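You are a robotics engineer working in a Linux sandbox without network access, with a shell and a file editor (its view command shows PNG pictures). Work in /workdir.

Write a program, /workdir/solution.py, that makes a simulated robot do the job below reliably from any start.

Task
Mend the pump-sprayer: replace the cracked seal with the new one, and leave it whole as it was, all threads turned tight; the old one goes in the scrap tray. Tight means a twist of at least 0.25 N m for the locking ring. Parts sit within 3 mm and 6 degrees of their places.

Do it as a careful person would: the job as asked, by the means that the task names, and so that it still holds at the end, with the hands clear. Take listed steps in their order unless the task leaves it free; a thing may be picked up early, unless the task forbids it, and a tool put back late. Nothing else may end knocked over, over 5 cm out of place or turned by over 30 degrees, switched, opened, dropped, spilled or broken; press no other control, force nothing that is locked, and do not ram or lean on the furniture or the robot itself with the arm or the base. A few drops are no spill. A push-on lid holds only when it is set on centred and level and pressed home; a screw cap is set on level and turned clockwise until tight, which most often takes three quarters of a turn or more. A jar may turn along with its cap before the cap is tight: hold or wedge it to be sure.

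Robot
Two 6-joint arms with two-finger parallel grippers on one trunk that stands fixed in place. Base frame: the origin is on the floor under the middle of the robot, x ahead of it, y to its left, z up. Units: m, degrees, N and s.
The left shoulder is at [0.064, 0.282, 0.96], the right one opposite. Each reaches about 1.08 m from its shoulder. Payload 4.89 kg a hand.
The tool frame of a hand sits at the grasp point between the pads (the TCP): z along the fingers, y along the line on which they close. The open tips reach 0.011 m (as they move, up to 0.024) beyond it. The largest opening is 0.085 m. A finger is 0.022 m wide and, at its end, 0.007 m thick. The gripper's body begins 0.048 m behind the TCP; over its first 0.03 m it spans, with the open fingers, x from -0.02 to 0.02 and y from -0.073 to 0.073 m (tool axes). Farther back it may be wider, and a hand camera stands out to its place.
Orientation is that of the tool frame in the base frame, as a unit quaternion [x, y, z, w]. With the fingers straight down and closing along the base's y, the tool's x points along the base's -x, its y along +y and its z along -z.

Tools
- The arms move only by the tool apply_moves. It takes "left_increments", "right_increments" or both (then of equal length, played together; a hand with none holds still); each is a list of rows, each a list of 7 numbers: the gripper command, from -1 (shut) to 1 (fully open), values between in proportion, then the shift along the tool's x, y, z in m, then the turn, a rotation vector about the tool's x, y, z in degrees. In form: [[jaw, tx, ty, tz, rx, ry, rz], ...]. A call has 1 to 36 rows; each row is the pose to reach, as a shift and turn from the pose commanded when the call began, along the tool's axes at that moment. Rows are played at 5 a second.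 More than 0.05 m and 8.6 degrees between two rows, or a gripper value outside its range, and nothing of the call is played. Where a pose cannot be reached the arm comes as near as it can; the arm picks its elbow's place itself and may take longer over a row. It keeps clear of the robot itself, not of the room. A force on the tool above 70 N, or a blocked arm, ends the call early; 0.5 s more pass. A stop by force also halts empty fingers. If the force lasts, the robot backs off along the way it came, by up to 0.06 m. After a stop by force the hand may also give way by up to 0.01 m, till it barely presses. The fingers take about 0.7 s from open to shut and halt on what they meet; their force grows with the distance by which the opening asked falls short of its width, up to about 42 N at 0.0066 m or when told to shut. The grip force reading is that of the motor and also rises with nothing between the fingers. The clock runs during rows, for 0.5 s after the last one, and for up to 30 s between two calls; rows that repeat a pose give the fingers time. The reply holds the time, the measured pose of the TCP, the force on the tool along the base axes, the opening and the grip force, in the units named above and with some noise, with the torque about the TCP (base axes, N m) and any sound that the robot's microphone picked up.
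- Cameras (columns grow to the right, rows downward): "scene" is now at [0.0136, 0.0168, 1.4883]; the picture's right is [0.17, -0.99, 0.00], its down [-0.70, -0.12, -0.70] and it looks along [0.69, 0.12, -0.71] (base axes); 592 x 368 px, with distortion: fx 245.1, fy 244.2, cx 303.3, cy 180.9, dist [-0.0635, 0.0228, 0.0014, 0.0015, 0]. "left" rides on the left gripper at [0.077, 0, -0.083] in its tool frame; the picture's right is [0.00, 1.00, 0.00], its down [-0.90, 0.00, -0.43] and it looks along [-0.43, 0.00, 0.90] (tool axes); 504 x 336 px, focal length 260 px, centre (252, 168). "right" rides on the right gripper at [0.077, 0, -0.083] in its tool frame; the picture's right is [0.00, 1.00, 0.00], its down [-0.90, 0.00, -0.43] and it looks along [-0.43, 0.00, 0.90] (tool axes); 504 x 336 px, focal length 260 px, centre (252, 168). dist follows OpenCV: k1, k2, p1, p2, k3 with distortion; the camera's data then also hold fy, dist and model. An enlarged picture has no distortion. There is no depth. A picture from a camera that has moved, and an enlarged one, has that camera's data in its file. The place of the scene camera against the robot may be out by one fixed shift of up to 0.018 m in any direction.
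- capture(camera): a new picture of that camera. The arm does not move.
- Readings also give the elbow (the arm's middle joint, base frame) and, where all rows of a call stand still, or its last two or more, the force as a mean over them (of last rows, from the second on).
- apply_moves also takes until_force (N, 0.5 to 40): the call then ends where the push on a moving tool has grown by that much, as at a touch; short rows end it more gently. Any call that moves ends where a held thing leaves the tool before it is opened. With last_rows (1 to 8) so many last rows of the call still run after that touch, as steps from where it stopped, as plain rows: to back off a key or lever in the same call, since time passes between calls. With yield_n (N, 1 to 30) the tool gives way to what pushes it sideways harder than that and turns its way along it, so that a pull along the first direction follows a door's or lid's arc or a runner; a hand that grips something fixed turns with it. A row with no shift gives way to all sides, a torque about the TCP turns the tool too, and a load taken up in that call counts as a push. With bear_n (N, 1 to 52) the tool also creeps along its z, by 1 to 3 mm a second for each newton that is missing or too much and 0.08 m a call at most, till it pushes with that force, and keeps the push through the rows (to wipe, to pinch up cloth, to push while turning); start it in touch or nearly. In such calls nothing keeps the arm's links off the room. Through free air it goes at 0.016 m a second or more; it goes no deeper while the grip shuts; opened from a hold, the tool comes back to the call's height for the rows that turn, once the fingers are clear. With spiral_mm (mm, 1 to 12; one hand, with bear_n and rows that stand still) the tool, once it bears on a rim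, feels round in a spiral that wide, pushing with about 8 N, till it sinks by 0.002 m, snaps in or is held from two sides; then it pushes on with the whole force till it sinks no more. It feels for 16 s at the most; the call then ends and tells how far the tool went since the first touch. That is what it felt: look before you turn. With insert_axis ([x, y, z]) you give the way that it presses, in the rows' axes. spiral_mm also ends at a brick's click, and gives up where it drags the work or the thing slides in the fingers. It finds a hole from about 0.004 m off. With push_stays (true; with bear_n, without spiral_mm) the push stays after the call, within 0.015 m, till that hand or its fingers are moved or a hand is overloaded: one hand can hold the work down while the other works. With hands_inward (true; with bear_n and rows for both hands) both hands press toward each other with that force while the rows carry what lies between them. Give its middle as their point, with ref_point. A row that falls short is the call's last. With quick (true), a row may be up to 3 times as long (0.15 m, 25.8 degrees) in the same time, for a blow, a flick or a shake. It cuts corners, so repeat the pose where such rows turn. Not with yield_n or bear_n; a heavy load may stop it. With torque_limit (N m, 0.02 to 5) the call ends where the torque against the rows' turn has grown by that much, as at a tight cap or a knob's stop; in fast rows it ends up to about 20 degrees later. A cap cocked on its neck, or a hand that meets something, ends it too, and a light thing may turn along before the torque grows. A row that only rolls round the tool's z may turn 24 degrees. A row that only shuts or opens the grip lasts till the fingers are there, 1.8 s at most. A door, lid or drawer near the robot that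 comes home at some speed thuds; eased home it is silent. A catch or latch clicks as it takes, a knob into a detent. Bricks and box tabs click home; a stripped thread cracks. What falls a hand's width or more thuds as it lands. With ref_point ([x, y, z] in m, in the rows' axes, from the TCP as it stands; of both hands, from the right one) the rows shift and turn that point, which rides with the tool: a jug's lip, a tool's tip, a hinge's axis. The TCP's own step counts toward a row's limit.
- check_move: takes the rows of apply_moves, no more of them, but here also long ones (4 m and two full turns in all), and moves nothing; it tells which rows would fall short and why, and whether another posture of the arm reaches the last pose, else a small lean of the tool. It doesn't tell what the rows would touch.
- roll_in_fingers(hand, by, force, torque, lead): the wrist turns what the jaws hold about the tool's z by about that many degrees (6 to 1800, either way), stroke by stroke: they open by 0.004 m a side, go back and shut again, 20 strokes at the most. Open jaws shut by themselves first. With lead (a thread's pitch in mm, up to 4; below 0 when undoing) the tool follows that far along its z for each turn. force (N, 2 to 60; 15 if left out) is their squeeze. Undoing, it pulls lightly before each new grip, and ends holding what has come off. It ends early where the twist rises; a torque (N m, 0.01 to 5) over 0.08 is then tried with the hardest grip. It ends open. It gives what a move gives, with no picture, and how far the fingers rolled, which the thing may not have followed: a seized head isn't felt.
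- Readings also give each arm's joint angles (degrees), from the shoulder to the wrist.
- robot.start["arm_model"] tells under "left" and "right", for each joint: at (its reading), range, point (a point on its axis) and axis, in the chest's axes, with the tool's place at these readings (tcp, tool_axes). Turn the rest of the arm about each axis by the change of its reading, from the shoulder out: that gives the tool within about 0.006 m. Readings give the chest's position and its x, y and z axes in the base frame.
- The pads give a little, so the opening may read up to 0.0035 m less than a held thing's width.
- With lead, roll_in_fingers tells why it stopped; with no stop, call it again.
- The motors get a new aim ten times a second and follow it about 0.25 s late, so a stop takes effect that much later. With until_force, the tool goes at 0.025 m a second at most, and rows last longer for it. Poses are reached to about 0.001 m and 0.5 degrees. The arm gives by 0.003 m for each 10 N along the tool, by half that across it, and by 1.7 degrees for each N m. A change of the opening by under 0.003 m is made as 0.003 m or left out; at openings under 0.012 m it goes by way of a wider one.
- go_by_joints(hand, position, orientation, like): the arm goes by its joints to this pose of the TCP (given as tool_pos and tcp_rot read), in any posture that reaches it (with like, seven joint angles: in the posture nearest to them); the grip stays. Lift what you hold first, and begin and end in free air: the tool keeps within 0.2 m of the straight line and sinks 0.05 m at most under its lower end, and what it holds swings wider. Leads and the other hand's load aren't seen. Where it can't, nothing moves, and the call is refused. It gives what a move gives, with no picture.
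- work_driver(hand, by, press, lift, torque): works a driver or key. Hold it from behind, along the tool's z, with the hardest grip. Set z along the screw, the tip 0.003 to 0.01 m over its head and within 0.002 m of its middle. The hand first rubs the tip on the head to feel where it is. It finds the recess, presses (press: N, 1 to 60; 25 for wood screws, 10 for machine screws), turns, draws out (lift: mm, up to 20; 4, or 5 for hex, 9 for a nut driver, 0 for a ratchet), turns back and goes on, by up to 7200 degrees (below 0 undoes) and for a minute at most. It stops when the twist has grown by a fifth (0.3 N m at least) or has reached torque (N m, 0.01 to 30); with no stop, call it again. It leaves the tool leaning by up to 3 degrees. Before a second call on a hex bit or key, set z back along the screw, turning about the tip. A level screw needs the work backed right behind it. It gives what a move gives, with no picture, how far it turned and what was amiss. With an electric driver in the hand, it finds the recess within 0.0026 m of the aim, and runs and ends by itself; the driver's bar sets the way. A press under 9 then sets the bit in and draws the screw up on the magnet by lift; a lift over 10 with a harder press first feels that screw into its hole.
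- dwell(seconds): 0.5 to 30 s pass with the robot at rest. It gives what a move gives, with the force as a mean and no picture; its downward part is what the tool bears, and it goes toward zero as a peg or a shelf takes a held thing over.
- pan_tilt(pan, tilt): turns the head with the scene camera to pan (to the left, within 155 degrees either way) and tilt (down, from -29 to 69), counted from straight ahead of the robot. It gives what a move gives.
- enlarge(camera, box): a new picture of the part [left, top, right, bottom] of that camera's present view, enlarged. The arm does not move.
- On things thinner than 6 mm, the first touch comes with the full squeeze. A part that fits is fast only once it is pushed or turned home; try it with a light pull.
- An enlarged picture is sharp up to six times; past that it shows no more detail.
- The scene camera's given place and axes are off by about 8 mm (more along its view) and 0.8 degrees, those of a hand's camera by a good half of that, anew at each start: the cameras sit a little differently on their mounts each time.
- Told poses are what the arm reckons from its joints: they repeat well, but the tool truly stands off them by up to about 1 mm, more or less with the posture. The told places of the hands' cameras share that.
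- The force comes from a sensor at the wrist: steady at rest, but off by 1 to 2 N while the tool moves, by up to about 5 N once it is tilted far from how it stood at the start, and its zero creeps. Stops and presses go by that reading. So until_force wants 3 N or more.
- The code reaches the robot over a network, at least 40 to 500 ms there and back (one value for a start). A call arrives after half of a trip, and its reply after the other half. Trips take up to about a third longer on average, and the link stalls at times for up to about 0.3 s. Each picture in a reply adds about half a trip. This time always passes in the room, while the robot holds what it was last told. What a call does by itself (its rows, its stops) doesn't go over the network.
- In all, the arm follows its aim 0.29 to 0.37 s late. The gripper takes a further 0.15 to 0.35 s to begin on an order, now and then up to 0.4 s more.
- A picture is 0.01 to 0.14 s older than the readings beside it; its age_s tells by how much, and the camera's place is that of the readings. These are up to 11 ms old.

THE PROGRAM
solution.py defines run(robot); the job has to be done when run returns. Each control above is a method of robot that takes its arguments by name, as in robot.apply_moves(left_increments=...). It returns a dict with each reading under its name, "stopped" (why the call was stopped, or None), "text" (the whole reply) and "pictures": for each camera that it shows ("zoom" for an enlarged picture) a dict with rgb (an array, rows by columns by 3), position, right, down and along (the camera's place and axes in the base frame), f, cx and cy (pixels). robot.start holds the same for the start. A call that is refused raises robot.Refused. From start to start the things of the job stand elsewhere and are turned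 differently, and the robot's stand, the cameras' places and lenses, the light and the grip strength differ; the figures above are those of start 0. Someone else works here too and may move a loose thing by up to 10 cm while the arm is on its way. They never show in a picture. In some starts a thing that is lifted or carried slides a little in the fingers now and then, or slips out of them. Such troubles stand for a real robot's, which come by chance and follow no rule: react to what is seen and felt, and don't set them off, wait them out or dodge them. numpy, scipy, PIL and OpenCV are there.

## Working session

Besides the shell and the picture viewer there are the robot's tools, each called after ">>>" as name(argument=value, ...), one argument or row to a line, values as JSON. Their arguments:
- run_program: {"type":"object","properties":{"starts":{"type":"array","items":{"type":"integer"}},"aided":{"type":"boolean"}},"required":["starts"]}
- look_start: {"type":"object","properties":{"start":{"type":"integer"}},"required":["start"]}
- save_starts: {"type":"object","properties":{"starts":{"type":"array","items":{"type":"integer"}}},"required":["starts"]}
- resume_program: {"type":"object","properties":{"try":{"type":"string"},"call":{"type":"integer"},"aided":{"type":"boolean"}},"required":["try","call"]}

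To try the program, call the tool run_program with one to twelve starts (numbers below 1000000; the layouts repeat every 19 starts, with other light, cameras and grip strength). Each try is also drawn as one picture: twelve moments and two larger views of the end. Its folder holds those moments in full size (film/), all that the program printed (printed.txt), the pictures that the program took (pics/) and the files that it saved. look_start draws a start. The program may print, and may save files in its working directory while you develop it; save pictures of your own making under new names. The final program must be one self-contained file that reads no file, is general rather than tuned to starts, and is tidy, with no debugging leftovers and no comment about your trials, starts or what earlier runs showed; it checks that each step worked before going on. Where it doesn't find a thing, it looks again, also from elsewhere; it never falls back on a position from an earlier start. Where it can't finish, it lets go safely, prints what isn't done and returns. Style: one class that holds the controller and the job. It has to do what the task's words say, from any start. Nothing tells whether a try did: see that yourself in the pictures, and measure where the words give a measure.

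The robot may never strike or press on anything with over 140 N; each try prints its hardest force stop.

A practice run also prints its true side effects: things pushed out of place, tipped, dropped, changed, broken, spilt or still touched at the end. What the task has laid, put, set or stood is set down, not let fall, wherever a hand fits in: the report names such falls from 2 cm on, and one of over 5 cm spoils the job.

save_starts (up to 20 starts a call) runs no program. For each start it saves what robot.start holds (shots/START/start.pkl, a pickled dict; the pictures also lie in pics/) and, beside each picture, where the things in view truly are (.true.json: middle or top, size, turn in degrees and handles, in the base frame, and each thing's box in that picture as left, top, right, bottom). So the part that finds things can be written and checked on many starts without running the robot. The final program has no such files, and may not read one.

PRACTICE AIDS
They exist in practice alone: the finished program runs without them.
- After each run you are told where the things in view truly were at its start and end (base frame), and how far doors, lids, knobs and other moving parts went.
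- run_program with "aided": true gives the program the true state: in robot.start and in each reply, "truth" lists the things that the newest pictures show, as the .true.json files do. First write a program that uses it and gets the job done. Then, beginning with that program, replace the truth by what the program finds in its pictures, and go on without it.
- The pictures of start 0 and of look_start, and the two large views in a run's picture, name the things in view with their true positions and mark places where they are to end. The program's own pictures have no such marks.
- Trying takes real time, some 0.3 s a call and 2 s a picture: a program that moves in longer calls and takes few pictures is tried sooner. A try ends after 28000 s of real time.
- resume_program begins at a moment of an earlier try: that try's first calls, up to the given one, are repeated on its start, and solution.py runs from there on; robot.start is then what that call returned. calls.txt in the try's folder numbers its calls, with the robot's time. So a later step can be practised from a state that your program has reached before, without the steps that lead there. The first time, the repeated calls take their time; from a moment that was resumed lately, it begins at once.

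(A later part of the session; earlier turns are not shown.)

```bash
cd /workdir && cat src/e_motion.py
```

```text
    # ------------------------------------------------------------------ the arms

    def read(self, hand, name):
        return np.array(self.readings[f'{hand}_{name}'], float)

    def pose(self, hand):
        """A hand's measured pose."""
        tool = frame(self.read(hand, 'tool_pos'))
        tool[:3, :3] = Rotation.from_quat(self.read(hand, 'tcp_rot')).as_matrix()
        return self.as_pose(hand, tool)

    def held(self, hand):
        """The things that a hand carries."""
        return self.group(hand)[1:]

    def gripping(self, hand):
        """Whether the fingers still bear on what they closed on."""
        least = max(0.008, self.widths[hand] - 0.005)
        return self.read(hand, 'gripper_width') > least and self.read(hand, 'finger_force') > 0.7

    @staticmethod
    def fingertip(opening):
        """How far the fingertips reach beyond the TCP."""
        return np.interp(opening, (0, 0.03, 0.04, 0.057, 0.07, 0.085), (0.024, 0.023, 0.0218, 0.0197, 0.0165, 0.011))

    @staticmethod
    def wrist(hand, tools):
        """For tool frames: the three wrist joints, the azimuth at the middle of the last joint's
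        range, and that joint's angle."""
        base, offset = ARM_BASES[hand], -0.134 if hand == 'left' else 0.134
        fingers = tools[..., :3, 2]
        third = tools[..., :3, 3] - 0.242 * fingers
        spread = np.maximum(np.linalg.norm((third - base)[..., :2], axis=-1), 0.15)
        plane = np.radians(bearing(third - base)) - np.arcsin(offset / spread)
        normal = np.stack([-np.sin(plane), np.cos(plane), np.zeros_like(plane)], -1)
        link = np.cross(fingers, normal)
        link /= np.linalg.norm(link, axis=-1, keepdims=True)
        second = third - 0.0997 * link
        twist = np.degrees(np.arctan2((tools[..., :3, 1] * link).sum(-1), -(tools[..., :3, 0] * link).sum(-1)))
        return np.stack([second - offset * normal, second, third], -2), np.degrees(plane) + 180, twist

    def as_pose(self, hand, tools):
        """Hand poses of tool frames, with the azimuth in the range that the wrist can turn through."""
        azimuth, tilt, roll = np.moveaxis(Rotation.from_matrix(tools[..., :3, :3]).as_euler('ZYX', degrees=True), -1, 0)
        middle = self.wrist(hand, tools)[1]
        return np.concatenate([tools[..., :3, 3], np.stack([middle + wrap(azimuth - middle), tilt, wrap(roll - 180)], -1)], -1)

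    def reachable(self, hand, poses, spare=0.0):
        """Which poses an arm can reach, with some length and a matching turn of the wrist to spare. A wrist
        that leans far over is kept from going beyond the hand, where a wall may be."""
        joints, middle, twist = self.wrist(hand, tool_frame(poses))
        reach = np.linalg.norm(joints[..., 0, :] - ARM_BASES[hand], axis=-1)
        wound = np.maximum(np.abs(poses[..., 3] - middle), np.abs(twist))
        beyond = np.linalg.norm(joints[..., :2], axis=-1).max(-1) - np.linalg.norm(poses[..., :2], axis=-1)
        return ((reach < REACH - spare) & (reach > 0.28) & (joints[..., 2, 0] > 0.2) & (wound < 165 - 200 * spare)
                & ((poses[..., 4] > -28) | (beyond < 0.03)))

    def balls(self, hand, poses, opening):
        """Centres and radii of balls that fill a hand and its wrist at these poses."""
        tip, half = self.fingertip(opening), opening / 2
        finger = [(x, half + 0.005, tip - back, 0.006) for x in (-0.006, 0.006) for back in (0.006, 0.017)]
        finger += [(0, half + 0.009, tip - 0.031, 0.012), (0, half + 0.015, tip - 0.047, 0.016),
                   (0, 0.6 * half + 0.029, -0.055, 0.019), (0, 0.04, -0.085, 0.025)]
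        body = [(0, 0, -0.09, 0.042), (0, 0, -0.13, 0.042), (0, 0, -0.17, 0.045), (0, 0, -0.21, 0.05),
                (0.085, 0, -0.093, 0.034), (0.055, 0, -0.125, 0.028)]
        balls = np.vstack([finger, np.multiply(finger, (1, -1, 1, 1)), body])
        tools = tool_frame(poses)
        centres = np.concatenate([apply(tools, balls[:, :3]), self.wrist(hand, tools)[0]], -2)
        return centres, np.r_[balls[:, 3], 0.06, 0.06, 0.06]

    def gauge(self, hand, opening, ignore=(), load=True):
        """A function that tells, for poses of a hand, how far each of its balls stays from the counter,
        the things and the other hand. With `load`, what the hand carries counts as part of it."""
        things = [name for name in self.places if name not in self.held(hand) and name not in ignore]
        cloud = cKDTree(np.vstack([self.skin(things)[0], self.fixtures, -UP]))
        other = OTHER[hand]
        other_centres, other_radii = self.balls(other, self.pose(other), self.read(other, 'gripper_width'))
        cargo = apply(np.linalg.inv(self.where(hand)), self.skin(self.held(hand) if load else [])[0])
        cargo = cargo[::len(cargo) // 150 + 1]

        def gaps(poses):
            centres, radii = self.balls(hand, poses, opening)
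            centres = np.concatenate([centres, apply(tool_frame(poses), cargo)], -2)
            apart = np.linalg.norm(centres[..., None, :] - other_centres, axis=-1) - other_radii - 0.015
            nearest = np.minimum(cloud.query(centres, distance_upper_bound=0.12)[0], apart.min(-1))
            return np.minimum(nearest, centres[..., 2] - self.counter) - np.r_[radii, np.zeros(len(cargo))]
        return gaps

    @staticmethod
    def legs(corners, step, turn):
        """Poses along straight legs, at most `step` m and `turn` degrees apart; one list for each leg."""
        counts = [max(np.linalg.norm((b - a)[:3]) / step, np.linalg.norm((b - a)[3:]) / turn)
                  for a, b in zip(corners, corners[1:])]
        return [np.linspace(a, b, int(count) + 2)[1:] for a, b, count in zip(corners, corners[1:], counts)]

    def send(self, hand, shifts, **limits):
        """Play frames, given from the hand's present one, as rows; return why it stopped, if it did."""
        turns = Rotation.from_matrix(shifts[:, :3, :3]).as_rotvec(degrees=True)
        jaw = np.full(len(shifts), np.clip(self.openings[hand] / 0.0425 - 1, -1, 1))
        rows = np.column_stack([jaw, shifts[:, :3, 3], turns]).tolist()
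        self.readings = self.robot.apply_moves(**{f'{hand}_increments': rows}, **limits)
        return self.readings['stopped']

    def follow(self, hand, corners, step, limits):
        """Go straight from corner to corner, pausing at each. Returns whether a limit stopped the hand;
        any other stop is an error."""
        start = self.pose(hand)
        legs = self.legs([start, *corners], step, 7.5)
        poses = np.vstack([start] + [np.vstack([leg, leg[-1:], leg[-1:]]) for leg in legs])
        while len(poses) > 1:
            tools = tool_frame(poses[:37])
            stopped = self.send(hand, np.linalg.inv(tools[0]) @ tools[1:], **limits)
            if not stopped:
                poses = poses[36:]
            elif limits and 'asked' in stopped:
                return True
            elif 'left the tool' in stopped and self.held(hand) and self.gripping(hand):
                reached = np.abs((poses[:37] - self.pose(hand)) * POSE_UNITS).sum(1).argmin()
                poses = np.vstack([self.pose(hand), poses[reached:]])
            else:
                raise RuntimeError(f'the {hand} hand was stopped: {stopped}')
        return False

    def move(self, hand, *corners, step=0.04, **limits):
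        """Follow corners and make sure that the last is reached, unless a limit stops the hand; tell if one did."""
        for way in (corners, corners[-1:]):
            if self.follow(hand, way, step, limits):
                return True
            if np.linalg.norm((self.pose(hand) - corners[-1])[:3]) < 0.006:
                return False
        raise RuntimeError(f'the {hand} hand fell short of its aim')

    def grip(self, hand, opening):
        """Move the fingers; return the opening that they come to."""
        self.openings[hand] = opening
        self.send(hand, frame(np.zeros((4, 3))))
        self.widths[hand] = self.read(hand, 'gripper_width')
        return self.widths[hand]

    def route(self, hand, goal):
        """Corners of a clear way to a pose, over the things where it can be; None if there is none."""
        start = self.pose(hand)
        gaps = self.gauge(hand, max(self.openings[hand], self.read(hand, 'gripper_width')))
        ends = gaps(np.array([start, goal]))
        if ends[1].min() < 0:
            return None
        low = max(start[2], goal[2])
        heights = [max(low, self.counter + 0.25), self.counter + 0.25, low, low + 0.05, low + 0.1]
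        ways = [[]] if np.linalg.norm((goal - start)[:2]) < 0.03 else []
        ways += [[np.r_[end[:2], max(end[2], height), end[3:]] for end in (start, goal)] for height in heights]
        for distance, azimuth in itertools.product((0.015, 0.035), range(0, 360, 30)):
            aside = start + np.r_[heading(azimuth) * distance, 0, 0, 0]
            ways.append([aside] + [np.r_[end[:2], heights[0], end[3:]] for end in (aside, goal)])
        random = np.random.default_rng(0)
        for detour in np.linspace(0, 0.1, 150):
            middle = (start + goal) / 2 + np.r_[heading(random.uniform(0, 360)) * detour, random.normal(0, 40), 0, 0]
            middle[2] = low + random.uniform(0, 0.12)
            ways.append([np.r_[start[:2], start[2] + random.uniform(0, 1) * (middle[2] - start[2]), start[3:]], middle,
                         np.r_[goal[:2], goal[2] + random.uniform(0, 1) * (middle[2] - goal[2]), goal[3:]]])
        for margin, way in itertools.product((0.012, 0.004), ways):
            poses = np.vstack(self.legs([start, *way, goal], 0.012, 7))
            needed = np.minimum(margin, ends.min(0) - 0.002)
            if self.reachable(hand, poses[1:], -0.004).all() and (gaps(poses) >= needed).all():
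                return way + [goal]
        return None

    def travel(self, hand, goal):
        """Take a hand to a pose by a clear way, feeling its way where it comes down among the things."""
        corners = self.route(hand, goal)
        if corners is None:
            raise RuntimeError(f'there is no clear way for the {hand} hand')
        way = [after for before, after in zip([self.pose(hand)] + corners, corners)
               if np.abs((after - before) * POSE_UNITS).max() > 2][:-1]
        above = ([self.pose(hand)] + way)[-1]
        lowest = self.skin(self.held(hand))[0][:, 2].min(initial=self.pose(hand)[2] - 0.024)
        if above[2] < goal[2] + 0.01 or lowest + goal[2] - self.pose(hand)[2] > self.counter + 0.21:
            self.move(hand, *way, goal)
            return
        if way:
            self.move(hand, *way)
        if self.move(hand, goal, until_force=10):
            self.move(hand, above)
            raise RuntimeError(f'something is in the way of the {hand} hand')

    def park(self, hand):
        """Take a hand out of the way, high over its own side."""
        goal = np.array([0.36, ARM_BASES[hand][1], 1.3, 180, 0, 0])
        if np.abs((self.pose(hand) - goal) * POSE_UNITS).max() > 3:
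            self.travel(hand, goal)

    def costs(self, hand, tools, opening, retreat, ignore=()):
        """For tool frames, how cramped and roundabout each is for a hand, there and all along a retreat."""
        poses = self.as_pose(hand, tools)
        stages = poses[:, None] + np.linspace(0, 1, 5)[:, None] * np.r_[retreat, 0, 0, 0]
        gaps = self.gauge(hand, opening, ignore, load=False)(stages.reshape(-1, 6)).reshape(len(poses), -1)
        fits = self.reachable(hand, stages.reshape(-1, 6), 0.003).reshape(len(poses), -1).all(1) & (gaps.min(1) > 0.001)
        change = poses - self.pose(hand)
        turn, shift = np.abs(change[:, 3]), np.linalg.norm(change[:, :2], axis=1)
        effort = turn / 400 + np.minimum(turn / 30 + 15 * shift, 0.9)
        return np.where(fits, 1000 * (np.maximum(0.025 - gaps, 0) ** 2).sum(1) + effort, np.inf)

    def choose(self, hand, tools, opening, retreat, ignore=(), penalty=0.0):
        """The pose of the best of these tool frames; None if the hand fits nowhere."""
        cost = self.costs(hand, tools, opening, retreat, ignore) + penalty
        return self.as_pose(hand, tools[np.argmin(cost)]) if np.isfinite(cost.min()) else None
```

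```bash
cd /workdir && sed -n 1,400p src/f_job.py
```

```text
    # ------------------------------------------------------------------ looking

    def spot_knob(self):
        """The scene camera's place and, judged by its size, that of the plunger's knob: a yellow patch
        over a green one."""
        for pan, tilt in ((None, None), (0, 50), (-35, 45), (35, 45), (0, 25)):
            if pan is not None:
                self.robot.pan_tilt(pan=pan, tilt=tilt)
            masks = self.colour_masks('scene', self.robot.capture(camera='scene')['pictures']['scene'])[1]
            patches = cv2.connectedComponentsWithStats(masks['yellow'].astype(np.uint8))[2][1:]
            sizes = [min(area, masks['green'][y + h:y + h + w, max(x - w // 2, 0):x + w + w // 2].sum())
                     for x, y, w, h, area in patches]
            if max(sizes, default=0) < 25:
                continue
            x, y, w, h, _ = patches[np.argmax(sizes)]
            size = np.array(masks['yellow'].shape[::-1])
            corner = np.clip((x + w / 2, y + h / 2) - size / 12, 0, size * 5 / 6)
            zoom = self.robot.enlarge(camera='scene', box=[int(v) for v in (*corner, *corner + size / 6)])
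            zoom = zoom['pictures']['zoom']
            labels = ndimage.label(self.colour_masks('scene', zoom)[1]['yellow'])[0]
            rows, columns = np.nonzero(labels == np.argmax(np.bincount(labels.ravel(), minlength=2)[1:]) + 1)
            if len(rows) < 200:
                continue
            rays = (zoom['along'] + np.outer(columns - zoom['cx'], zoom['right']) / zoom['f']
                    + np.outer(rows - zoom['cy'], zoom['down']) / zoom['f'])
            rays /= np.linalg.norm(rays, axis=1, keepdims=True)
            distance = GRIPS['plunger'].width / np.ptp(rays @ heading(bearing(rays.mean(0)) + 90))
            if 0.3 < distance < 1.3:
                return zoom['position'], zoom['position'] + rays.mean(0) * distance
        raise RuntimeError('the sprayer is nowhere to be seen')

    def tour(self, hand, target):
        """Take pictures of a place on the counter from one high viewpoint after another."""
        if not self.steadying:
            self.park(OTHER[hand])
        if not self.held(hand):
            self.openings[hand] = 0.085
        toward = (target - ARM_BASES[hand]) * (1, 1, 0)
        distance, azimuth = min(np.linalg.norm(toward), 0.62), bearing(toward)
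        for back, height, turn, tilt in ((0, 0.36, 0, 0), (0, 0.36, -75, 0), (0.08, 0.36, -30, -22),
                                         (0.2, 0.32, 0, 20), (0, 0.36, 75, 0), (0.08, 0.36, 110, -15)):
            place = ARM_BASES[hand] + heading(azimuth) * max(distance - back, 0.36)
            pose = np.r_[place[:2], self.counter + height, azimuth + 180 + turn, tilt, 0]
            if self.reachable(hand, pose) and self.route(hand, pose):
                self.travel(hand, pose)
                yield self.capture(hand)

    def survey(self):
        """Calibrate the hand cameras, map the counter and find the things on it."""
        for hand in HANDS:
            self.park(hand)
        eye, knob = self.spot_knob()
        self.counter = knob[2] - KNOB
        views = {hand: [] for hand in HANDS}
        for hand in reversed(HANDS):
            for nearer in (1, 1, 0.85):
                aim = knob * (nearer, nearer, 1)
                views[hand] += self.tour(hand, aim)
                calibrated = self.calibrate(hand, views[hand], doubt=0.03)
                knob = eye + (knob - eye) * (self.counter + KNOB - eye[2]) / (knob - eye)[2]
                if calibrated and np.linalg.norm(knob - aim) < 0.12:
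                    break
            if not calibrated:
                raise RuntimeError(f'the {hand} camera cannot make out the counter')
        everything = views['left'] + views['right']
        bare = self.bare_counter(everything)
        self.room = ndimage.distance_transform_edt(ndimage.binary_dilation(bare, iterations=30)) * CELL
        self.places['tank'] = (None, frame(knob - UP * KNOB))
        self.places.update({part: ('tank', frame(UP * SEATS[part])) for part in SEATS if part != 'new seal'})
        for name, within in (('tank', 0.1), ('block', 0.55), ('tray', 0.55), ('new seal', 0.55)):
            self.places.setdefault(name, (None, frame(knob - UP)))
            if not self.detect(name, everything, self.spots(CELL, knob, within)):
                self.find(name, knob, within)
        self.chart(bare)
        self.touch_counter()
        for hand in HANDS:
            self.calibrate(hand, views[hand], doubt=0)
        for name in ('tank', 'block', 'tray', 'new seal'):
            self.measure(name, everything)

    def touch_counter(self):
        """Feel for the counter's exact height with the left fingertips."""
        tips = frame(UP * (self.fingertip(0) + 0.01), (180, 0, 0))
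        pose = self.free_place('left', [tips], 0.0, self.where('block')[:3, 3])[1]
        self.openings['left'] = 0.0
        self.travel('left', pose)
        if not self.move('left', pose - upward(0.018), step=0.002, until_force=5):
            raise RuntimeError('the counter is not where the cameras put it')
        height = self.pose('left')[2] - self.fingertip(0)
        self.move('left', pose)
        if abs(height - self.counter) < 0.005:
            self.counter = height

    def root(self, name):
        """The thing at the bottom of the stack that a thing belongs to."""
        parent = self.places[name][0]
        return name if parent is None or parent in HANDS else self.root(parent)

    def top_points(self, name):
        """Points of the upper end of a thing and of what rides on it."""
        points = self.skin(self.group(name))[0]
        return points[points[:, 2] > points[:, 2].max() - 0.06]

    def look(self, hand, name):
        """Measure a thing closely from where the hand is; tell whether it is where it was thought to be."""
        root = self.root(name)
        view = self.enlarge(hand, np.vstack([self.top_points(name), self.skin([name])[0][::9]])
                            if root != 'tank' else self.top_points(root))
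        if root in CLOSE_UP:
            found = self.measure(root, [view], CLOSE_UP[root])
            if root == name:
                return found
        play = 0.002 if root in ('tank', 'block') else 0.004
        return self.measure(name, [view], (play, play, 0.003, 2, 2, 0))

    def find(self, name, near=None, within=0.16):
        """Look for a thing that isn't where it was thought to be, from more and more sides."""
        near = self.where(name)[:3, 3] if near is None else near
        for hand in HANDS:
            if hand == 'right' and self.steadying:
                self.let_go()
            views = []
            for view in self.tour(hand, near):
                views.append(view)
                if len(views) > 1 and self.recognise(name, views, near, within + 0.05 * (len(views) - 2)):
                    self.park(hand)
                    return
        raise RuntimeError(f'the {name} is nowhere to be seen')

    def recognise(self, name, views, near, within):
        """Search views for a thing, first in the places that are made for it and then on the counter."""
        before = self.places[name]
        for site in SITES.get(name, ()):
            if self.locate(site, views):
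                self.attach(name, site, self.seat(name, site))
                if self.measure(name, views, (0.003, 0.003, 0.004, 4, 4, 0), least=0.62):
                    return True
                self.places[name] = before
        return self.detect(name, views, self.spots(CELL, near, within))

    def locate(self, name, views):
        """Tell whether views show a thing on the counter, where it stood or not far from there."""
        return (self.measure(name, views, least=0.4) and (name != 'tank' or self.steadying or self.orient(views))
                or self.detect(name, views, self.spots(CELL, self.where(name)[:3, 3], 0.16)))

    def review(self):
        """After a mishap, find out what the hands still hold and where the things now stand."""
        for hand in HANDS:
            if not self.gripping(hand):
                self.drop(hand)
        views = list(self.tour('left', self.where('tank')[:3, 3]))
        self.park('left')
        for name in [name for name, (parent, _) in self.places.items() if parent is None]:
            if not (self.recognise(name, views, self.where(name)[:3, 3], 0.25) if name in SITES
                    else self.locate(name, views)):
                self.find(name)

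    # ------------------------------------------------------------------ taking and setting down

    @staticmethod
    def spun(where, offset):
        """Frames at an offset from a frame, once for every 15 degrees of turn about that frame's axis."""
        return where @ frame(np.zeros((24, 3)), np.outer(np.arange(24) * 15, UP)) @ offset

    def free_place(self, hand, offsets, opening, near):
        """The nearest spot on the counter with room for the tool at each of some offsets from it, and
        the hand's pose for the first of them."""
        others = cKDTree(self.skin([name for name in self.places if name not in self.held(hand)])[0][:, :2])
        spots = self.spots(0.055, every=6)
        gaps = others.query(spots[:, :2])[0]
        open_air = cKDTree(np.vstack([self.fixtures, -UP])[:, :2]).query(spots[:, :2])[0]
        cost = (np.linalg.norm((spots - near)[:, :2], axis=1) + 6 * np.maximum(0.085 - gaps, 0)
                + 6 * np.maximum(0.12 - open_air, 0))
        for index in np.argsort(cost):
            if gaps[index] > 0.05 and self.reachable(hand, np.r_[spots[index, :2], self.counter + 0.2, 180, 0, 0]):
                first, *later = (self.spun(frame(spots[index]), offset) for offset in offsets)
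                pose = self.choose(hand, first, opening, UP * 0.15,
                                   penalty=sum(self.costs(hand, tools, opening, UP * 0.15) for tools in later))
                if pose is not None:
                    return frame(spots[index]), pose
        raise RuntimeError('there is no free place on the counter')

    def headroom(self, name, point):
        """How far a thing, with what rides on it, stands up over a point."""
        points = self.skin(self.group(name))[0] - point
        return points[np.hypot(*points[:, :2].T) < 0.03, 2].max(initial=0)

    def hover(self, name, grip):
        """How far a hand has to rise from its grip on a part to be clear of it."""
        return max(0.045, self.headroom(name, grip) + 0.033)

    def hold(self, name):
        """How a thing is gripped; the tank by its ring or, while that is off, by its neck."""
        if name == 'tank':
            return GRIPS[name if self.places['ring'][0] == 'tank' else 'neck']
        return (FALLEN_GRIPS if self.fallen(name) else GRIPS)[name]

    def settle(self, name):
        """Correct a measured part by what is known: it is no lower than what it rests on, and one that
        seems to lean a little stands upright."""
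        site, where, waist = self.places[name][0], self.where(name).copy(), frame(UP * self.hold(name).height)
        floor = self.seat(name, site)[2, 3] if site in ('tank', 'block') else self.counter + (site == 'tray') * 0.004
        where[2, 3] += max(0, floor - self.skin([name])[0][:, 2].min())
        self.attach(name, site, levelled(where @ waist) @ np.linalg.inv(waist))

    def waist(self, name):
        """The point on a part's axis where it is gripped."""
        return (self.where(name) @ frame(UP * self.hold(name).height))[:3, 3]

    def tumbling_grips(self, name):
        """Tool frames for gripping a fallen part: slanted, so that the wrist can give it a quarter turn,
        or upright, to bring it to where there is room for that."""
        axis, waist = self.where(name)[:3, 2], self.waist(name)
        waist[2] = max(waist[2], self.skin([name])[0][:, 2].min() + 0.014)
        tools = np.vstack([self.spun(frame(waist, UP * bearing(axis)),
                                     tool_frame((0, 0, 0, 0, tilt, 0)) @ frame(-UP * self.hold(name).depth))
                           for tilt in (0, SLANT)])
        return tools[(axis[2] < -0.7) | (np.abs(tools[:, :3, 1] @ axis) < 0.05) & (tools[:, :3, 2] @ axis < 0.2)]

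    def grasp_pose(self, hand, name, rate=None):
        """The best pose for gripping a part and the rise to hover over it, or None. `rate` adds a cost
        for each of an array of tool frames."""
        self.settle(name)
        hold = self.hold(name)
        if self.fallen(name) and name in LYING:
            tools = self.tumbling_grips(name)
            penalty = 8.0 * (tools[:, 2, 2] < -0.99)
        else:
            waist = frame(self.waist(name))
            waist[:3, :3] = np.eye(3) if self.fallen(name) else self.where(name)[:3, :3]
            ways = list(itertools.product((0, 10, -10, 18, -18), sorted({hold.aside, -hold.aside})))
            tools = np.vstack([self.spun(waist, tool_frame((0, 0, 0, 0, tilt, 0)) @ frame((0, aside, -hold.depth)))
                               for tilt, aside in ways])
            penalty = np.repeat([abs(tilt) / 6 for tilt, _ in ways], len(tools) // len(ways))
        rise = self.hover(name, tools[0, :3, 3])
        pose = self.choose(hand, tools, hold.opening, UP * rise, [name] if name != 'tank' else ['ring'],
                           penalty + (rate(tools) if rate else 0))
        return pose if pose is None else (pose, upward(rise))

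    def grasp(self, hand, name, rate=None):
        """Hover over a part, measure it, come down round it and grip it."""
        for _ in range(5):
            hold, plan = self.hold(name), self.grasp_pose(hand, name, rate)
            if plan is None:
                raise RuntimeError(f'the {hand} hand cannot get at the {name}')
            self.openings[hand] = hold.opening
            self.travel(hand, plan[0] + plan[1])
            if not self.look(hand, name):
                self.find(name)
                continue
            pose, rise = self.grasp_pose(hand, name, rate) or (np.zeros(6), 0)
            if np.abs(pose - plan[0])[:3].max() > 0.015 or np.abs(pose - plan[0])[3:].max() > 8:
                continue
            self.move(hand, pose + rise)
            centre = self.waist(name)
            if (not self.move(hand, pose, step=0.005, until_force=7) and self.look(hand, name)
                    and np.linalg.norm(aside := self.waist(name) - centre) < 0.005):
                self.move(hand, pose + np.r_[aside[:2], 0, 0, 0, 0])
                if abs(self.grip(hand, hold.squeeze) - hold.width) < 0.004 and self.gripping(hand):
                    self.settle(name)
                    self.attach(name, hand)
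                    return
                self.grip(hand, hold.opening)
            self.move(hand, self.pose(hand) + rise)
        raise RuntimeError(f'the {name} could not be gripped')

    def release(self, hand, name, site):
        """Open the fingers and rise clear of a part that now rests on a site."""
        hold = self.hold(name)
        self.attach(name, site)
        self.grip(hand, hold.opening)
        pose = self.pose(hand)
        if hold.aside:
            self.strip(hand, name)
        self.move(hand, pose + upward(self.hover(name, pose[:3])), step=0.02)

    def strip(self, hand, name):
        """A seal may stay wedged on the finger in its bore: push that finger down through it, and
        see that the seal stays behind when the hand rises."""
        pose = self.pose(hand)
        for force in (24, 30, 36, 36):
            self.move(hand, pose - upward(0.032), step=0.002, until_force=force)
            low = self.capture(hand)
            around = self.silhouette(low, [apply(self.where(name), circle(0.034, 0.007, 24))])
            self.move(hand, pose + upward(0.014), step=0.004)
            before, after = (view['masks'][SECTIONS[name][0][0]] & around for view in (low, self.capture(hand)))
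            if (before & after).sum() < 0.6 * (before | after).sum():
                return
        self.move(hand, pose, step=0.004, until_force=6)
        self.grip(hand, self.hold(name).squeeze)
        self.attach(name, hand)
        raise RuntimeError(f'the {name} clings to the finger')

    def take(self, name):
        """Lift a part clear of what it stands in; returns the hand that holds it."""
        site = self.places[name][0]
        if site in HANDS:
            return site
        if site == 'tank':
            self.steady()
        else:
            self.let_go()
        hand = 'left'
        if self.grasp_pose(hand, name) is None and site != 'tank':
            self.park(hand)
            hand = 'right'
        if (name, site) == ('ring', 'tank'):
            self.unscrew()
        else:
            self.grasp(hand, name)
        pose, foot = self.pose(hand), self.where(name)[:3, 3]
        rise = max(0.03, (self.headroom(site, foot) if site else 0) + 0.012)
        if not (self.draw_barrel(rise) if (name, site) == ('barrel', 'tank') else self.lift(hand, UP * rise)):
            self.lower(hand, name, pose, foot[2] + 0.004)
            self.release(hand, name, site)
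            raise RuntimeError(f'the {name} does not come free')
        self.check_load(hand, name)
        return hand

    def lift(self, hand, shift):
        """Raise a part slowly; returns whether nothing held it back."""
        return not self.move(hand, self.pose(hand) + np.r_[shift, 0, 0, 0], step=0.004, until_force=15)

    def draw_barrel(self, rise):
        """Draw the barrel out through the very middle of the seal, which comes up with it if the two
        rub. Returns whether it came out alone."""
        seal = next(name for name in ('old seal', 'new seal') if self.places[name][0] == 'tank')
        start, aside = self.pose('left')[2], np.zeros(3)
        for height in (0.03, 0.045, 0.06, rise):
            if not self.lift('left', aside + UP * (start + height - self.pose('left')[2])):
                return False
            view = self.enlarge('left', self.skin([seal, 'barrel'])[0])
            if not self.measure(seal, [view], (0.002, 0.002, 0.001, 1, 1, 0)):
                return False
            lifted = SEATS['barrel'] - SEATS[seal] + self.pose('left')[2] - start
            centred = levelled(self.where(seal)) @ frame(UP * lifted)
            self.attach('barrel', 'left', centred)
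            self.fit('barrel', [view], (0.001, 0.001, 0, 0.3, 0, 0), self.where('left'))
            aside = ((centred - self.where('barrel'))[:3, 3] * (1, 1, 0)).clip(-0.0015, 0.0015)
        return True

    def drop(self, hand, site=None):
        """Note that a hand no longer holds its load."""
        for name in [name for name, (parent, _) in self.places.items() if parent == hand]:
            self.attach(name, site)

    def seat(self, name, site):
        """Frame of a part that sits in its place on a site."""
        foot = levelled(self.where(site)).copy()
        foot[2, 3] = self.counter
        if site == 'tray':
            return foot @ frame(UP * 0.004) @ self.resting(name, 180 if self.where(name)[2, 2] < 0 else 0)
        return foot @ frame((HOLES[name][0], 0, 0.005) if site == 'block' else UP * SEATS[name])

    def landing(self, name):
        """The least that a held part can be made to lean, in degrees, when it is set down."""
        cosine = self.places[name][1][2, 2]
        return 0 if cosine < -0.3 else LYING.get(name, 180) if cosine < 0.95 else 180

    def placing(self, hand, name, site):
        """Where a held part is to rest, the hand's pose for that, and the rise to hover over it."""
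        opening, in_hand = self.hold(name).opening, np.linalg.inv(self.places[name][1])
        if site is None:
            rest = self.resting(name, self.landing(name)) @ frame((0, 0, 0), -UP * bearing(in_hand[:3, 2]))
            offsets = [rest @ in_hand]
            if self.landing(name) and name in LYING:
                offsets.append(tool_frame((*offsets[0][:2, 3], 0.04, 0, SLANT, 0)))
            spot, pose = self.free_place(hand, offsets, opening, self.where('tank')[:3, 3])
            return spot @ rest, pose, upward(0.03)
        seat = self.seat(name, site)
        rise = UP * max(0.03, self.headroom(site, seat[:3, 3]) + 0.012)
        pose = self.choose(hand, self.spun(seat, in_hand), opening, rise, ['tank'] if name == 'new seal' else [])
        if pose is None:
            raise RuntimeError(f'the {hand} hand has no room to set the {name} down')
        return seat, pose, np.r_[rise, 0, 0, 0]

    def check_load(self, hand, name):
        """Make sure that a part is still in the hand, and measure how it lies there."""
        if not self.gripping(hand):
            self.drop(hand)
            raise RuntimeError(f'the {name} is no longer in the hand')
        self.measure_held(name, self.enlarge(hand, self.skin([name])[0]))

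    def lower(self, hand, name, pose, height):
        """Lower a part and tell whether it comes to rest at its height. Where it catches above that,
        feel round for the way in."""
        for _ in range(4):
            touched = self.move(hand, np.r_[self.pose(hand)[:2], pose[2] - 0.007, pose[3:]], step=0.004, until_force=6)
            caught = self.where(name)[2, 3]
            if caught < height:
                return touched
            self.send(hand, frame(np.zeros((3, 3))), bear_n=5, spiral_mm=3,
                      insert_axis=(-self.where(hand)[2, :3]).tolist())
            if self.where(name)[2, 3] > caught - 0.0015:
                break
            self.move(hand, self.pose(hand) + upward(0.002))
        return False

    def set_down(self, hand, name, site):
        """Carry a part over its place, measure both, and lower it till it rests there."""
```

```bash
cd /workdir && sed -n 401,761p src/f_job.py
```

```text
        slack = 0.004 + (PROUD.get(name, 0) if site == 'tank' else 0)
        for _ in range(5):
            seat, planned, rise = self.placing(hand, name, site)
            peek = planned + rise - np.r_[heading(planned[3]) * 0.025, 0, 0, 0]
            roomy = site and self.gauge(hand, self.read(hand, 'gripper_width'))(peek).min() > 0.008
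            self.travel(hand, peek if roomy and self.route(hand, peek) else planned + rise)
            if site:
                mouth = apply(seat, circle(0.03, rise[2] - 0.018, 8))
                view = self.enlarge(hand, mouth if site == 'tank' else np.vstack([mouth, self.skin([site])[0]]))
                if not self.measure(site, [view], CLOSE_UP[site]):
                    self.find(site)
                    continue
            self.check_load(hand, name)
            seat, pose, rise = self.placing(hand, name, site)
            if np.abs(pose - planned)[:3].max() > 0.012 or np.abs(pose - planned)[3:].max() > 8:
                continue
            self.move(hand, pose + rise)
            if self.lower(hand, name, pose, seat[2, 3] + slack):
                self.release(hand, name, site)
                return
            self.move(hand, pose + rise, step=0.01)
        raise RuntimeError(f'the {name} does not go into its place')

    def unload(self, hand):
        """Set down whatever a hand holds: a long part in the block, any other on the counter."""
        for name in self.held(hand)[:1]:
            self.set_down(hand, name, 'block' if name in HOLES and not self.landing(name) else None)

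    def take_upright(self, name):
        """Take a part, and return the hand that holds it. One that has fallen over is first stood up, a
        quarter turn at a time."""
        for _ in range(5):
            hand = self.take(name)
            if not (self.fallen(name) and name in LYING):
                return hand
            self.unload(hand)
        raise RuntimeError(f'the {name} could not be stood up')

    def misfit(self, name, site):
        """How far a part is from its place on a site: sideways and upward in m, and its lean in degrees."""
        offset = np.linalg.inv(self.seat(name, site)) @ self.where(name)
        aside = (offset @ frame(UP * GRIPS[name].height))[:2, 3]
        return np.hypot(*aside), offset[2, 3], np.degrees(np.arccos(min(offset[2, 2], 1)))

    def sits(self, hand, name, site):
        """Look at a part that has been set down and tell whether it sits as it should."""
        if not self.look(hand, name):
            return False
        if site is None:
            return True
        aside, above, lean = self.misfit(name, site)
        if site == 'tank':
            return aside < 0.003 and abs(above) < 0.003 and lean < 5
        return aside < 0.03 and above < 0.012

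    def recover(self, afresh):
        """Get ready to try a step again; to try it afresh, also empty the hands and clear the way."""
        if afresh:
            self.let_go()
        self.review()
        if afresh:
            for hand in HANDS:
                self.unload(hand)
            self.stand = np.eye(4)
        with contextlib.suppress(RuntimeError):
            self.make_room()

    def transfer(self, name, site):
        """Bring a part to its place on a site, or with no site to a free spot, and check it there."""
        for attempt in range(6):
            try:
                if attempt:
                    self.recover(afresh=attempt > 1)
                hand = self.take_upright(name)
                if (name, hand) == ('old seal', 'left'):
                    self.let_go()
                if (name, hand) == ('ring', 'left'):
                    self.steady()
                self.set_down(hand, name, site)
                if (name, site) == ('new seal', 'tank'):
                    self.press_seal(hand)
                if (name, site) == ('ring', 'tank'):
                    self.screw_on()
                    hand = 'left'
                if self.sits(hand, name, site):
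                    if hand == 'right':
                        self.park(hand)
                    return
                trouble = f'the {name} does not sit right'
            except RuntimeError as error:
                trouble = str(error)
            print(f'Trying again: {trouble}.')
        raise RuntimeError(trouble)

    def press_seal(self, hand):
        """Push the new seal home with the fingertips on its rim."""
        if not self.look(hand, 'new seal'):
            raise RuntimeError('the new seal is not on the neck')
        self.grip(hand, 0.03)
        pose = np.r_[self.seat('new seal', 'tank')[:3, 3] + UP * (0.014 + self.fingertip(0.03)), self.pose(hand)[3], 0, 0]
        self.move(hand, pose + upward(0.012))
        self.move(hand, pose - upward(0.012), step=0.002, until_force=15)
        self.move(hand, pose + upward(0.04), step=0.02)
        self.grip(hand, GRIPS['new seal'].opening)

    # ------------------------------------------------------------------ the tank and its ring

    def handle_poses(self):
        """The right hand's pose on the tank's handle, and the one from which it goes there."""
        tool = self.where('tank') @ tool_frame(HANDLE_GRIP)
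        return self.as_pose('right', np.array([tool, tool @ frame(-UP * 0.07)]))

    def steady(self):
        """Hold the tank by its handle with the right hand."""
        for _ in range(4):
            if self.steadying:
                return
            self.make_room()
            self.openings['right'] = 0.06
            before = self.handle_poses()[1]
            if self.route('right', before) is None:
                self.park('left')
            self.travel('right', before)
            if not self.measure('tank', [self.capture('right')], (0.0015, 0.0015, 0.001, 0, 0, 1), least=0.33):
                self.find('tank')
                continue
            grip, ready = self.handle_poses()
            if np.linalg.norm((ready - before)[:3]) > 0.02:
                continue
            self.move('right', ready)
            if not self.move('right', grip, step=0.005, until_force=7):
                self.steadying = 0.012 < self.grip('right', 0.0) < 0.024
            if not self.steadying:
                self.grip('right', 0.06)
                self.move('right', ready, step=0.02)
        if not self.steadying:
            raise RuntimeError("the tank's handle could not be gripped")

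    def let_go(self):
        """Take the right hand off the tank's handle and out of the way."""
        if self.steadying:
            self.steadying = False
            self.grip('right', 0.06)
            self.move('right', self.as_pose('right', self.where('right') @ frame(-UP * 0.07)), step=0.02)
        self.park('right')

    def screw(self, degrees, step, **limits):
        """Roll the left hand along the ring's thread, anticlockwise from above for positive degrees.
        Returns whether the twist stopped it."""
        calls = int(abs(degrees) / step / 33) + 1
        angles = np.linspace(0, -degrees / calls, int(abs(degrees) / calls / step) + 2)[1:]
        angles = np.r_[angles, angles[-1], angles[-1]]
        for _ in range(calls):
            stopped = self.send('left', frame(np.outer(angles / 360 * PITCH, UP), np.outer(angles, UP)), **limits)
            if stopped and 'asked' not in stopped:
                raise RuntimeError(f'the left hand was stopped: {stopped}')
            if stopped:
                return True
        return False

    def grasp_ring(self, twist):
        """Grip the ring on the tank upright, with the wrist wound up to about this angle."""
        def rate(tools):
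            poses = self.as_pose('left', tools)
            wound = poses[:, 3] - self.wrist('left', tools)[1]
            upright = -tools[:, :3, 2] @ self.where('ring')[:3, 2] > 0.997
            return np.where(upright, np.abs(wound - twist), np.inf)
        self.grasp('left', 'ring', rate)

    def unscrew(self):
        """Turn the ring to the end of its thread; it is left in the left hand."""
        for stroke in range(3):
            if stroke:
                self.release('left', 'ring', 'tank')
            self.grasp_ring(-135)
            if self.screw(THREAD / PITCH * 120 + 38, 6, torque_limit=2):
                self.release('left', 'ring', 'tank')
                raise RuntimeError('the ring does not turn')

    def screw_on(self):
        """Turn the ring down its thread, stroke by stroke, till the twist shows that it is tight."""
        self.steady()
        for _ in range(6):
            self.grasp_ring(135)
            end, zero, twist = self.pose('left')[3] - 260, self.read('left', 'ft_torque')[2], 0
            while twist < TIGHT and self.pose('left')[3] > end + 3:
                if self.screw(end - self.pose('left')[3], 3, torque_limit=0.15):
                    for step in range(20):
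                        self.screw(-1.5, 2)
                        twist = self.read('left', 'ft_torque')[2] - zero
                        if twist >= TIGHT or (step > 6 and twist < 0.1):
                            break
            self.release('left', 'ring', 'tank')
            if twist >= TIGHT:
                self.let_go()
                return
        raise RuntimeError('the ring does not tighten')

    def bystanders(self):
        """All that stands on the counter apart from the sprayer."""
        return [member for name, (parent, _) in self.places.items() if parent is None and name != 'tank'
                for member in self.group(name)]

    def tank_at(self, where, distance, angle):
        """Whether the tank stands within a distance and an angle of a frame."""
        offset = np.linalg.inv(where) @ self.where('tank')
        return np.hypot(*offset[:2, 3]) < distance and abs(bearing(offset[:3, 0])) < angle

    def suits(self, where):
        """Whether both hands can do their work on the tank when it stands at this frame."""
        before, self.places['tank'] = self.places['tank'], (None, where)
        holds = self.handle_poses()
        top = self.as_pose('left', where @ tool_frame((0, 0, 0.16, 0, 0, 0)))
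        sweep = np.array([np.r_[top[:3], azimuth, 0, 0] for azimuth in
                          self.wrist('left', tool_frame(top))[1] + np.linspace(-150, 150, 13)])
        fine = (self.reachable('right', holds, 0.02).all()
                and self.reachable('left', sweep + upward(0.135), 0.012).all())
        if fine:
            centres, radii = self.balls('right', holds, 0.06)
            aside = cKDTree(self.skin(['block'])[0][:, :2]).query(centres[..., :2])[0] - radii
            others = cKDTree(np.vstack([self.skin(self.bystanders())[0], self.fixtures]))
            swept, sizes = self.balls('left', sweep, 0.076)
            fine = (aside.min() > 0.09 and (others.query(centres)[0] - radii).min() > 0.015
                    and (others.query(swept)[0] - sizes).min() > 0.015)
        self.places['tank'] = before
        return fine

    def stands(self, near, yaw, within, gap):
        """Frames where the tank would stand on the counter, `gap` clear of the other things, sorted by
        how little they differ from a place and a yaw."""
        spots = np.vstack([near, self.spots(0.07, near, within, every=6)])
        trials = np.array([(*spot, turn) for spot in spots for turn in range(-165, 181, 15)])
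        cost = np.linalg.norm(trials[:, :3] - near, axis=1) + np.abs(trials[:, 3]) / 1200
        frames = frame(trials[:, :3], np.outer(trials[:, 3] + yaw, UP))
        others = cKDTree(self.skin(self.bystanders())[0][:, :2])
        gaps = others.query(apply(frames, np.array([(0, 0, 0), (0.105, 0, 0), (-0.105, 0, 0)]))[..., :2])[0]
        clear = (gaps - (0.055, 0.012, 0.012)).min(1) > gap
        return frames[clear][np.argsort(cost[clear])]

    def carry_cost(self, hand, goal):
        """A function that rates grips on the tank by how well they serve to carry it to a frame."""
        def rate(tools):
            start = self.as_pose(hand, tools)
            end = self.as_pose(hand, goal @ np.linalg.inv(self.where('tank')) @ tools)
            ends = np.stack([end, end + upward(0.07)])
            gaps = self.gauge(hand, self.hold('tank').opening, self.group('tank'), load=False)(end)
            fine = self.reachable(hand, ends, 0.004).all(0) & (gaps.min(1) > 0.01) & (np.abs(end - start)[:, 3] < 181)
            return np.where(fine, 0, np.inf)
        return rate

    def carrier(self, goal):
        """The hand that can carry the tank straight to a frame, if there is one."""
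        start = self.where('tank')
        body = apply(np.linalg.inv(start), self.skin(['tank'])[0][::7])
        shares = np.linspace(0, 1, 20)[:, None]
        way = frame(start[:3, 3] + shares * (goal - start)[:3, 3] + UP * CARRY,
                    (bearing(start[:3, 0]) + shares * wrap(bearing(goal[:3, 0]) - bearing(start[:3, 0]))) * UP)
        others = np.vstack([self.skin([name for name in self.bystanders() if name != 'new seal'])[0], self.fixtures])
        if cKDTree(others).query(apply(way, body), distance_upper_bound=0.01)[0].min() < 0.01:
            return None
        return next((hand for hand in reversed(HANDS)
                     if not self.held(hand) and self.grasp_pose(hand, 'tank', self.carry_cost(hand, goal))), None)

    def shift_tank(self, goals):
        """Carry the tank, just over the counter, to the first of these frames that a hand can bring it to."""
        for hand in HANDS:
            self.park(hand)
        hand, goal = next(((hand, goal) for goal in goals if (hand := self.carrier(goal))), (None, None))
        if hand is None:
            raise RuntimeError('there is no place to carry the sprayer to')
        self.grasp(hand, 'tank', self.carry_cost(hand, goal))
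        end, lift = self.as_pose(hand, goal @ np.linalg.inv(self.places['tank'][1])), upward(CARRY)
        try:
            self.move(hand, self.pose(hand) + lift, step=0.005)
            self.move(hand, end + lift, step=0.015)
        finally:
            self.move(hand, self.pose(hand) - lift * 1.3, step=0.003, until_force=6)
            self.release(hand, 'tank', None)
        if not self.measure('tank', [self.capture(hand)]):
            self.find('tank')

    def bring_tank(self, content, goals):
        """Move the tank, to the frames that `goals` yields, till `content` is with where it stands."""
        for _ in range(4):
            if content():
                return
            try:
                self.shift_tank(goals())
            except RuntimeError as trouble:
                print(f'Trying again: {trouble}.')
                self.find('tank')
        if not content():
            raise RuntimeError('the sprayer could not be moved')

    def make_room(self):
        """Have the tank stand where both hands can work on it and the other things are free."""
        def stands(within, gap):
            where = self.where('tank')
            return self.stands(np.r_[where[:2, 3], self.counter], bearing(where[:3, 0]), within, gap)

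        def content():
            return (self.steadying or self.tank_at(self.stand, 0.015, 10)
                    or any(self.tank_at(where, 0.001, 1) and self.suits(where) for where in stands(0, 0.04)[:1]))

        def roomy(where):
            return all(self.suits(where @ frame(shift, UP * turn)) for shift, turn in
                       (((0, 0, 0), 0), ((0.006, 0.006, 0), 4), ((-0.006, -0.006, 0), -4)))
        self.bring_tank(content, lambda: filter(roomy, stands(0.35, 0.055)))
        self.stand = self.where('tank')

    def put_back(self, home):
        """Stand the tank where it was found, or as near to that as there is room."""
        self.bring_tank(lambda: self.tank_at(home, 0.025, 17),
                        lambda: self.stands(home[:3, 3], bearing(home[:3, 0]), 0.1, 0.004))

    # ------------------------------------------------------------------ the job

    def seal_at_tank(self):
        """Whether the new seal lies so close to the tank that the two may be caught in each other."""
        return np.linalg.norm((self.where('new seal') - self.where('tank'))[:2, 3]) < 0.082

    def mend(self):
        """Do the job; if that fails, let go safely and say what is left."""
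        steps = [('plunger', 'block'), ('ring', None), ('barrel', 'block'), ('old seal', 'tray'),
                 ('new seal', 'tank'), ('barrel', 'tank'), ('ring', 'tank'), ('plunger', 'tank')]
        try:
            self.survey()
            found = self.where('tank')
            home = frame((*found[:2, 3], self.counter), UP * bearing(found[:3, 0]))
            wedged = self.seal_at_tank()
            self.make_room()
            if wedged:
                self.review()
                if self.seal_at_tank():
                    self.attach('new seal', 'tank')
                    self.put_back(home)
                    raise RuntimeError("the new seal is stuck in the tank's wall, so the sprayer is left unopened")
            while steps:
                self.transfer(*steps[0])
                steps.pop(0)
            self.put_back(home)
            print('The sprayer has its new seal and is whole again; the old seal is in the tray.')
        except (RuntimeError, self.robot.Refused) as trouble:
            undone = [f'{name} to the {site or "counter"}' for name, site in steps] or ['sprayer back to its place']
            print(f'Stopped: {trouble}. Not done: {", ".join(undone)}.')
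        self.withdraw()

    def withdraw(self):
        """Set down whatever is held and take both hands away."""
        for hand in HANDS:
            try:
                self.unload(hand)
                if hand == 'right':
                    self.let_go()
                self.park(hand)
            except (RuntimeError, self.robot.Refused) as trouble:
                print(f'The {hand} hand could not be taken away: {trouble}.')


def run(robot):
    SprayerMender(robot).mend()
```

```bash
cd /workdir && cat runs/080_start414/printed.txt | cut -c1-300; grep -n -iE "stopped|FAIL|sab" runs/080_start414/log.txt | cut -c1-220 | head -30; cat tmp/sab.py | head -70
```

```text
SAB [('barrel', 'tank'), ('barrel', 'block')]
dropped barrel (array([578.,   3., 962.]), 0, 137)
Trying again: sabotage.
Trying again: the left hand was stopped: stopped in row 9 (left hand): the force on the tool passed its limit at 70 N (the readings are from after the stop); the commanded pose is now the measured one.
dropped barrel (array([537., -50., 928.]), 84, 274)
Trying again: sabotage.
The sprayer has its new seal and is whole again; the old seal is in the tray.
78:  62  179.2   SAB [('barrel', 'tank'), ('barrel', 'block')]
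178: 150  376.3    measure barrel on tank: FAIL e0.35 c-1.00 at [653.7  66.1 984. ] lean 0.0 moved [0. 0. 0.] err [75.7 63.1 74. ] truetilt 0 rel [-0.  -0.  73.3] 
180: 150  376.3    measure barrel on block: FAIL e0.37 c-1.00 at [586.3 208.3 915. ] lean 0.0 moved [0. 0. 0.] err [  8.3 205.3   5. ] truetilt 0 rel [28.   0.   4.4] 
184: 150  376.3    measure ring on tank: FAIL e0.03 c-1.00 at [ 653.7   66.1 1046. ] lean 0.0 moved [0. 0. 0.] err [-107.3   46.1  136. ] truetilt 0 rel [ -0.   -0.  135.2] 
190: 150  376.3    measure new seal on tank: FAIL e0.00 c-1.00 at [ 653.7   66.1 1054. ] lean 0.0 moved [0. 0. 0.] err [-49.3 143.1 144. ] truetilt 0 rel [ -0.   -0.  143.3] 
253: 199  508.5         !! apply_moves ['stops so far: 1, the hardest at 70 N', 'stopped in row 9 (left hand): the force on the tool passed its limit at 70 N (the readings are from after the stop); the commanded pose is 
254: 199  508.5      RAISE strip RuntimeError('the left hand was stopped: stopped in row 9 (left hand): the force on the tool passed its limit at 70 N (the readings are from after the stop); the commanded pose is now the
255: 199  508.5     RAISE release RuntimeError('the left hand was stopped: stopped in row 9 (left hand): the force on the tool passed its limit at 70 N (the readings are from after the stop); the commanded pose is now th
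256: 199  508.5    RAISE set_down RuntimeError('the left hand was stopped: stopped in row 9 (left hand): the force on the tool passed its limit at 70 N (the readings are from after the stop); the commanded pose is now th
274: 212  533.5    measure ring on tank: FAIL e0.03 c-1.00 at [ 653.    66.8 1046. ] lean 0.0 moved [0. 0. 0.] err [-108.    46.8  136. ] truetilt 0 rel [  0.   -0.  135.5] 
280: 212  533.5    measure new seal on tank: FAIL e0.00 c-1.00 at [ 653.    66.8 1054. ] lean 0.0 moved [0. 0. 0.] err [-50.  143.8 144. ] truetilt 0 rel [  0.   -0.  143.4] 
419: 287  692.1    measure barrel on tank: FAIL e0.39 c-1.00 at [652.5  66.9 984. ] lean 0.0 moved [0. 0. 0.] err [115.5 116.9 108. ] truetilt 84 rel [-0.  0. 74.] 
421: 287  692.1    measure barrel on block: FAIL e0.38 c-1.00 at [586.2 208.3 915. ] lean 0.0 moved [0. 0. 0.] err [ 49.2 258.3  39. ] truetilt 84 rel [28.  -0.   4.4] 
423: 287  692.1     measure barrel on None: FAIL e0.60 c-1.00 at [569.  -42.2 910. ] lean 0.0 moved [0. 0. 0.] err [32.   7.8 34. ] truetilt 84  
424: 287  692.1     measure barrel on None: FAIL e0.18 c-1.00 at [425.7 -35.7 910. ] lean 0.0 moved [0. 0. 0.] err [-111.3   14.3   34. ] truetilt 84  
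425: 287  692.1     measure barrel on None: FAIL e0.21 c-1.00 at [362.8  20.3 910. ] lean 0.0 moved [0. 0. 0.] err [-174.2   70.3   34. ] truetilt 84  
428: 287  692.1    measure ring on tank: FAIL e0.02 c-1.00 at [ 652.5   66.9 1046. ] lean 0.0 moved [0. 0. 0.] err [-108.5   46.9  136. ] truetilt 0 rel [ -0.    0.  135.9] 
548: 348  861.1       !! apply_moves ['the left tool went since the first touch: [0.0009, 0.001, -0.0062]', 'stops so far: 1, the hardest at 70 N', 'stopped in row 3 (left hand): it sank and bears again, or is held from 
_sd=Dev.set_down
def _sab(s,hand,name,site):
    if not hasattr(s,'rng'):
        s.rng=np.random.default_rng(int(s.where('block')[0,3]*1e6)+SEED)
        s.sab=[CASES[i] for i in s.rng.permutation(len(CASES))[:NSAB]]; LOG('SAB',s.sab); print('SAB',s.sab)
    if (name,site) in s.sab and not s.fallen(name):
        s.sab.remove((name,site))
        spot=s.spots(0.1,(s.where('tank')[:3,3]+s.where('block')[:3,3])/2,0.15); others=cKDTree(s.skin([n for n in s.places if n not in s.held(hand)])[0][:,:2])
        spot=spot[others.query(spot[:,:2])[0]>0.055]
        for _ in range(50):
            p=spot[s.rng.integers(len(spot))]; low=s.pose(hand)[2]-s.skin([name])[0][:,2].min()
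            goal=np.r_[p[:2],s.counter+low+DROP,s.rng.uniform(90,220),s.rng.uniform(*TILT[name]),0]
            if s.reachable(hand,goal) and s.route(hand,goal): break
        s.travel(hand,goal); s.grip(hand,0.08)
        s.readings=s.robot.dwell(seconds=1.5); s.move(hand,goal+upward(0.1)); snap(s,'scene','drop'); LOG('DROPPED',name,tru(s,name)); print('dropped',name,tru(s,name))
        raise RuntimeError('sabotage')
    return _sd(s,hand,name,site)
Dev.set_down=_sab
CASES=[('plunger', 'block'), ('ring', None), ('barrel', 'block'), ('barrel', 'tank'), ('ring', 'tank'), ('plunger', 'tank')]
TILT={'plunger':(10,25),'barrel':(10,25),'ring':(-60,-50),'new seal':(-60,-50)}
SEED=5; NSAB=2; DROP=0.06
```

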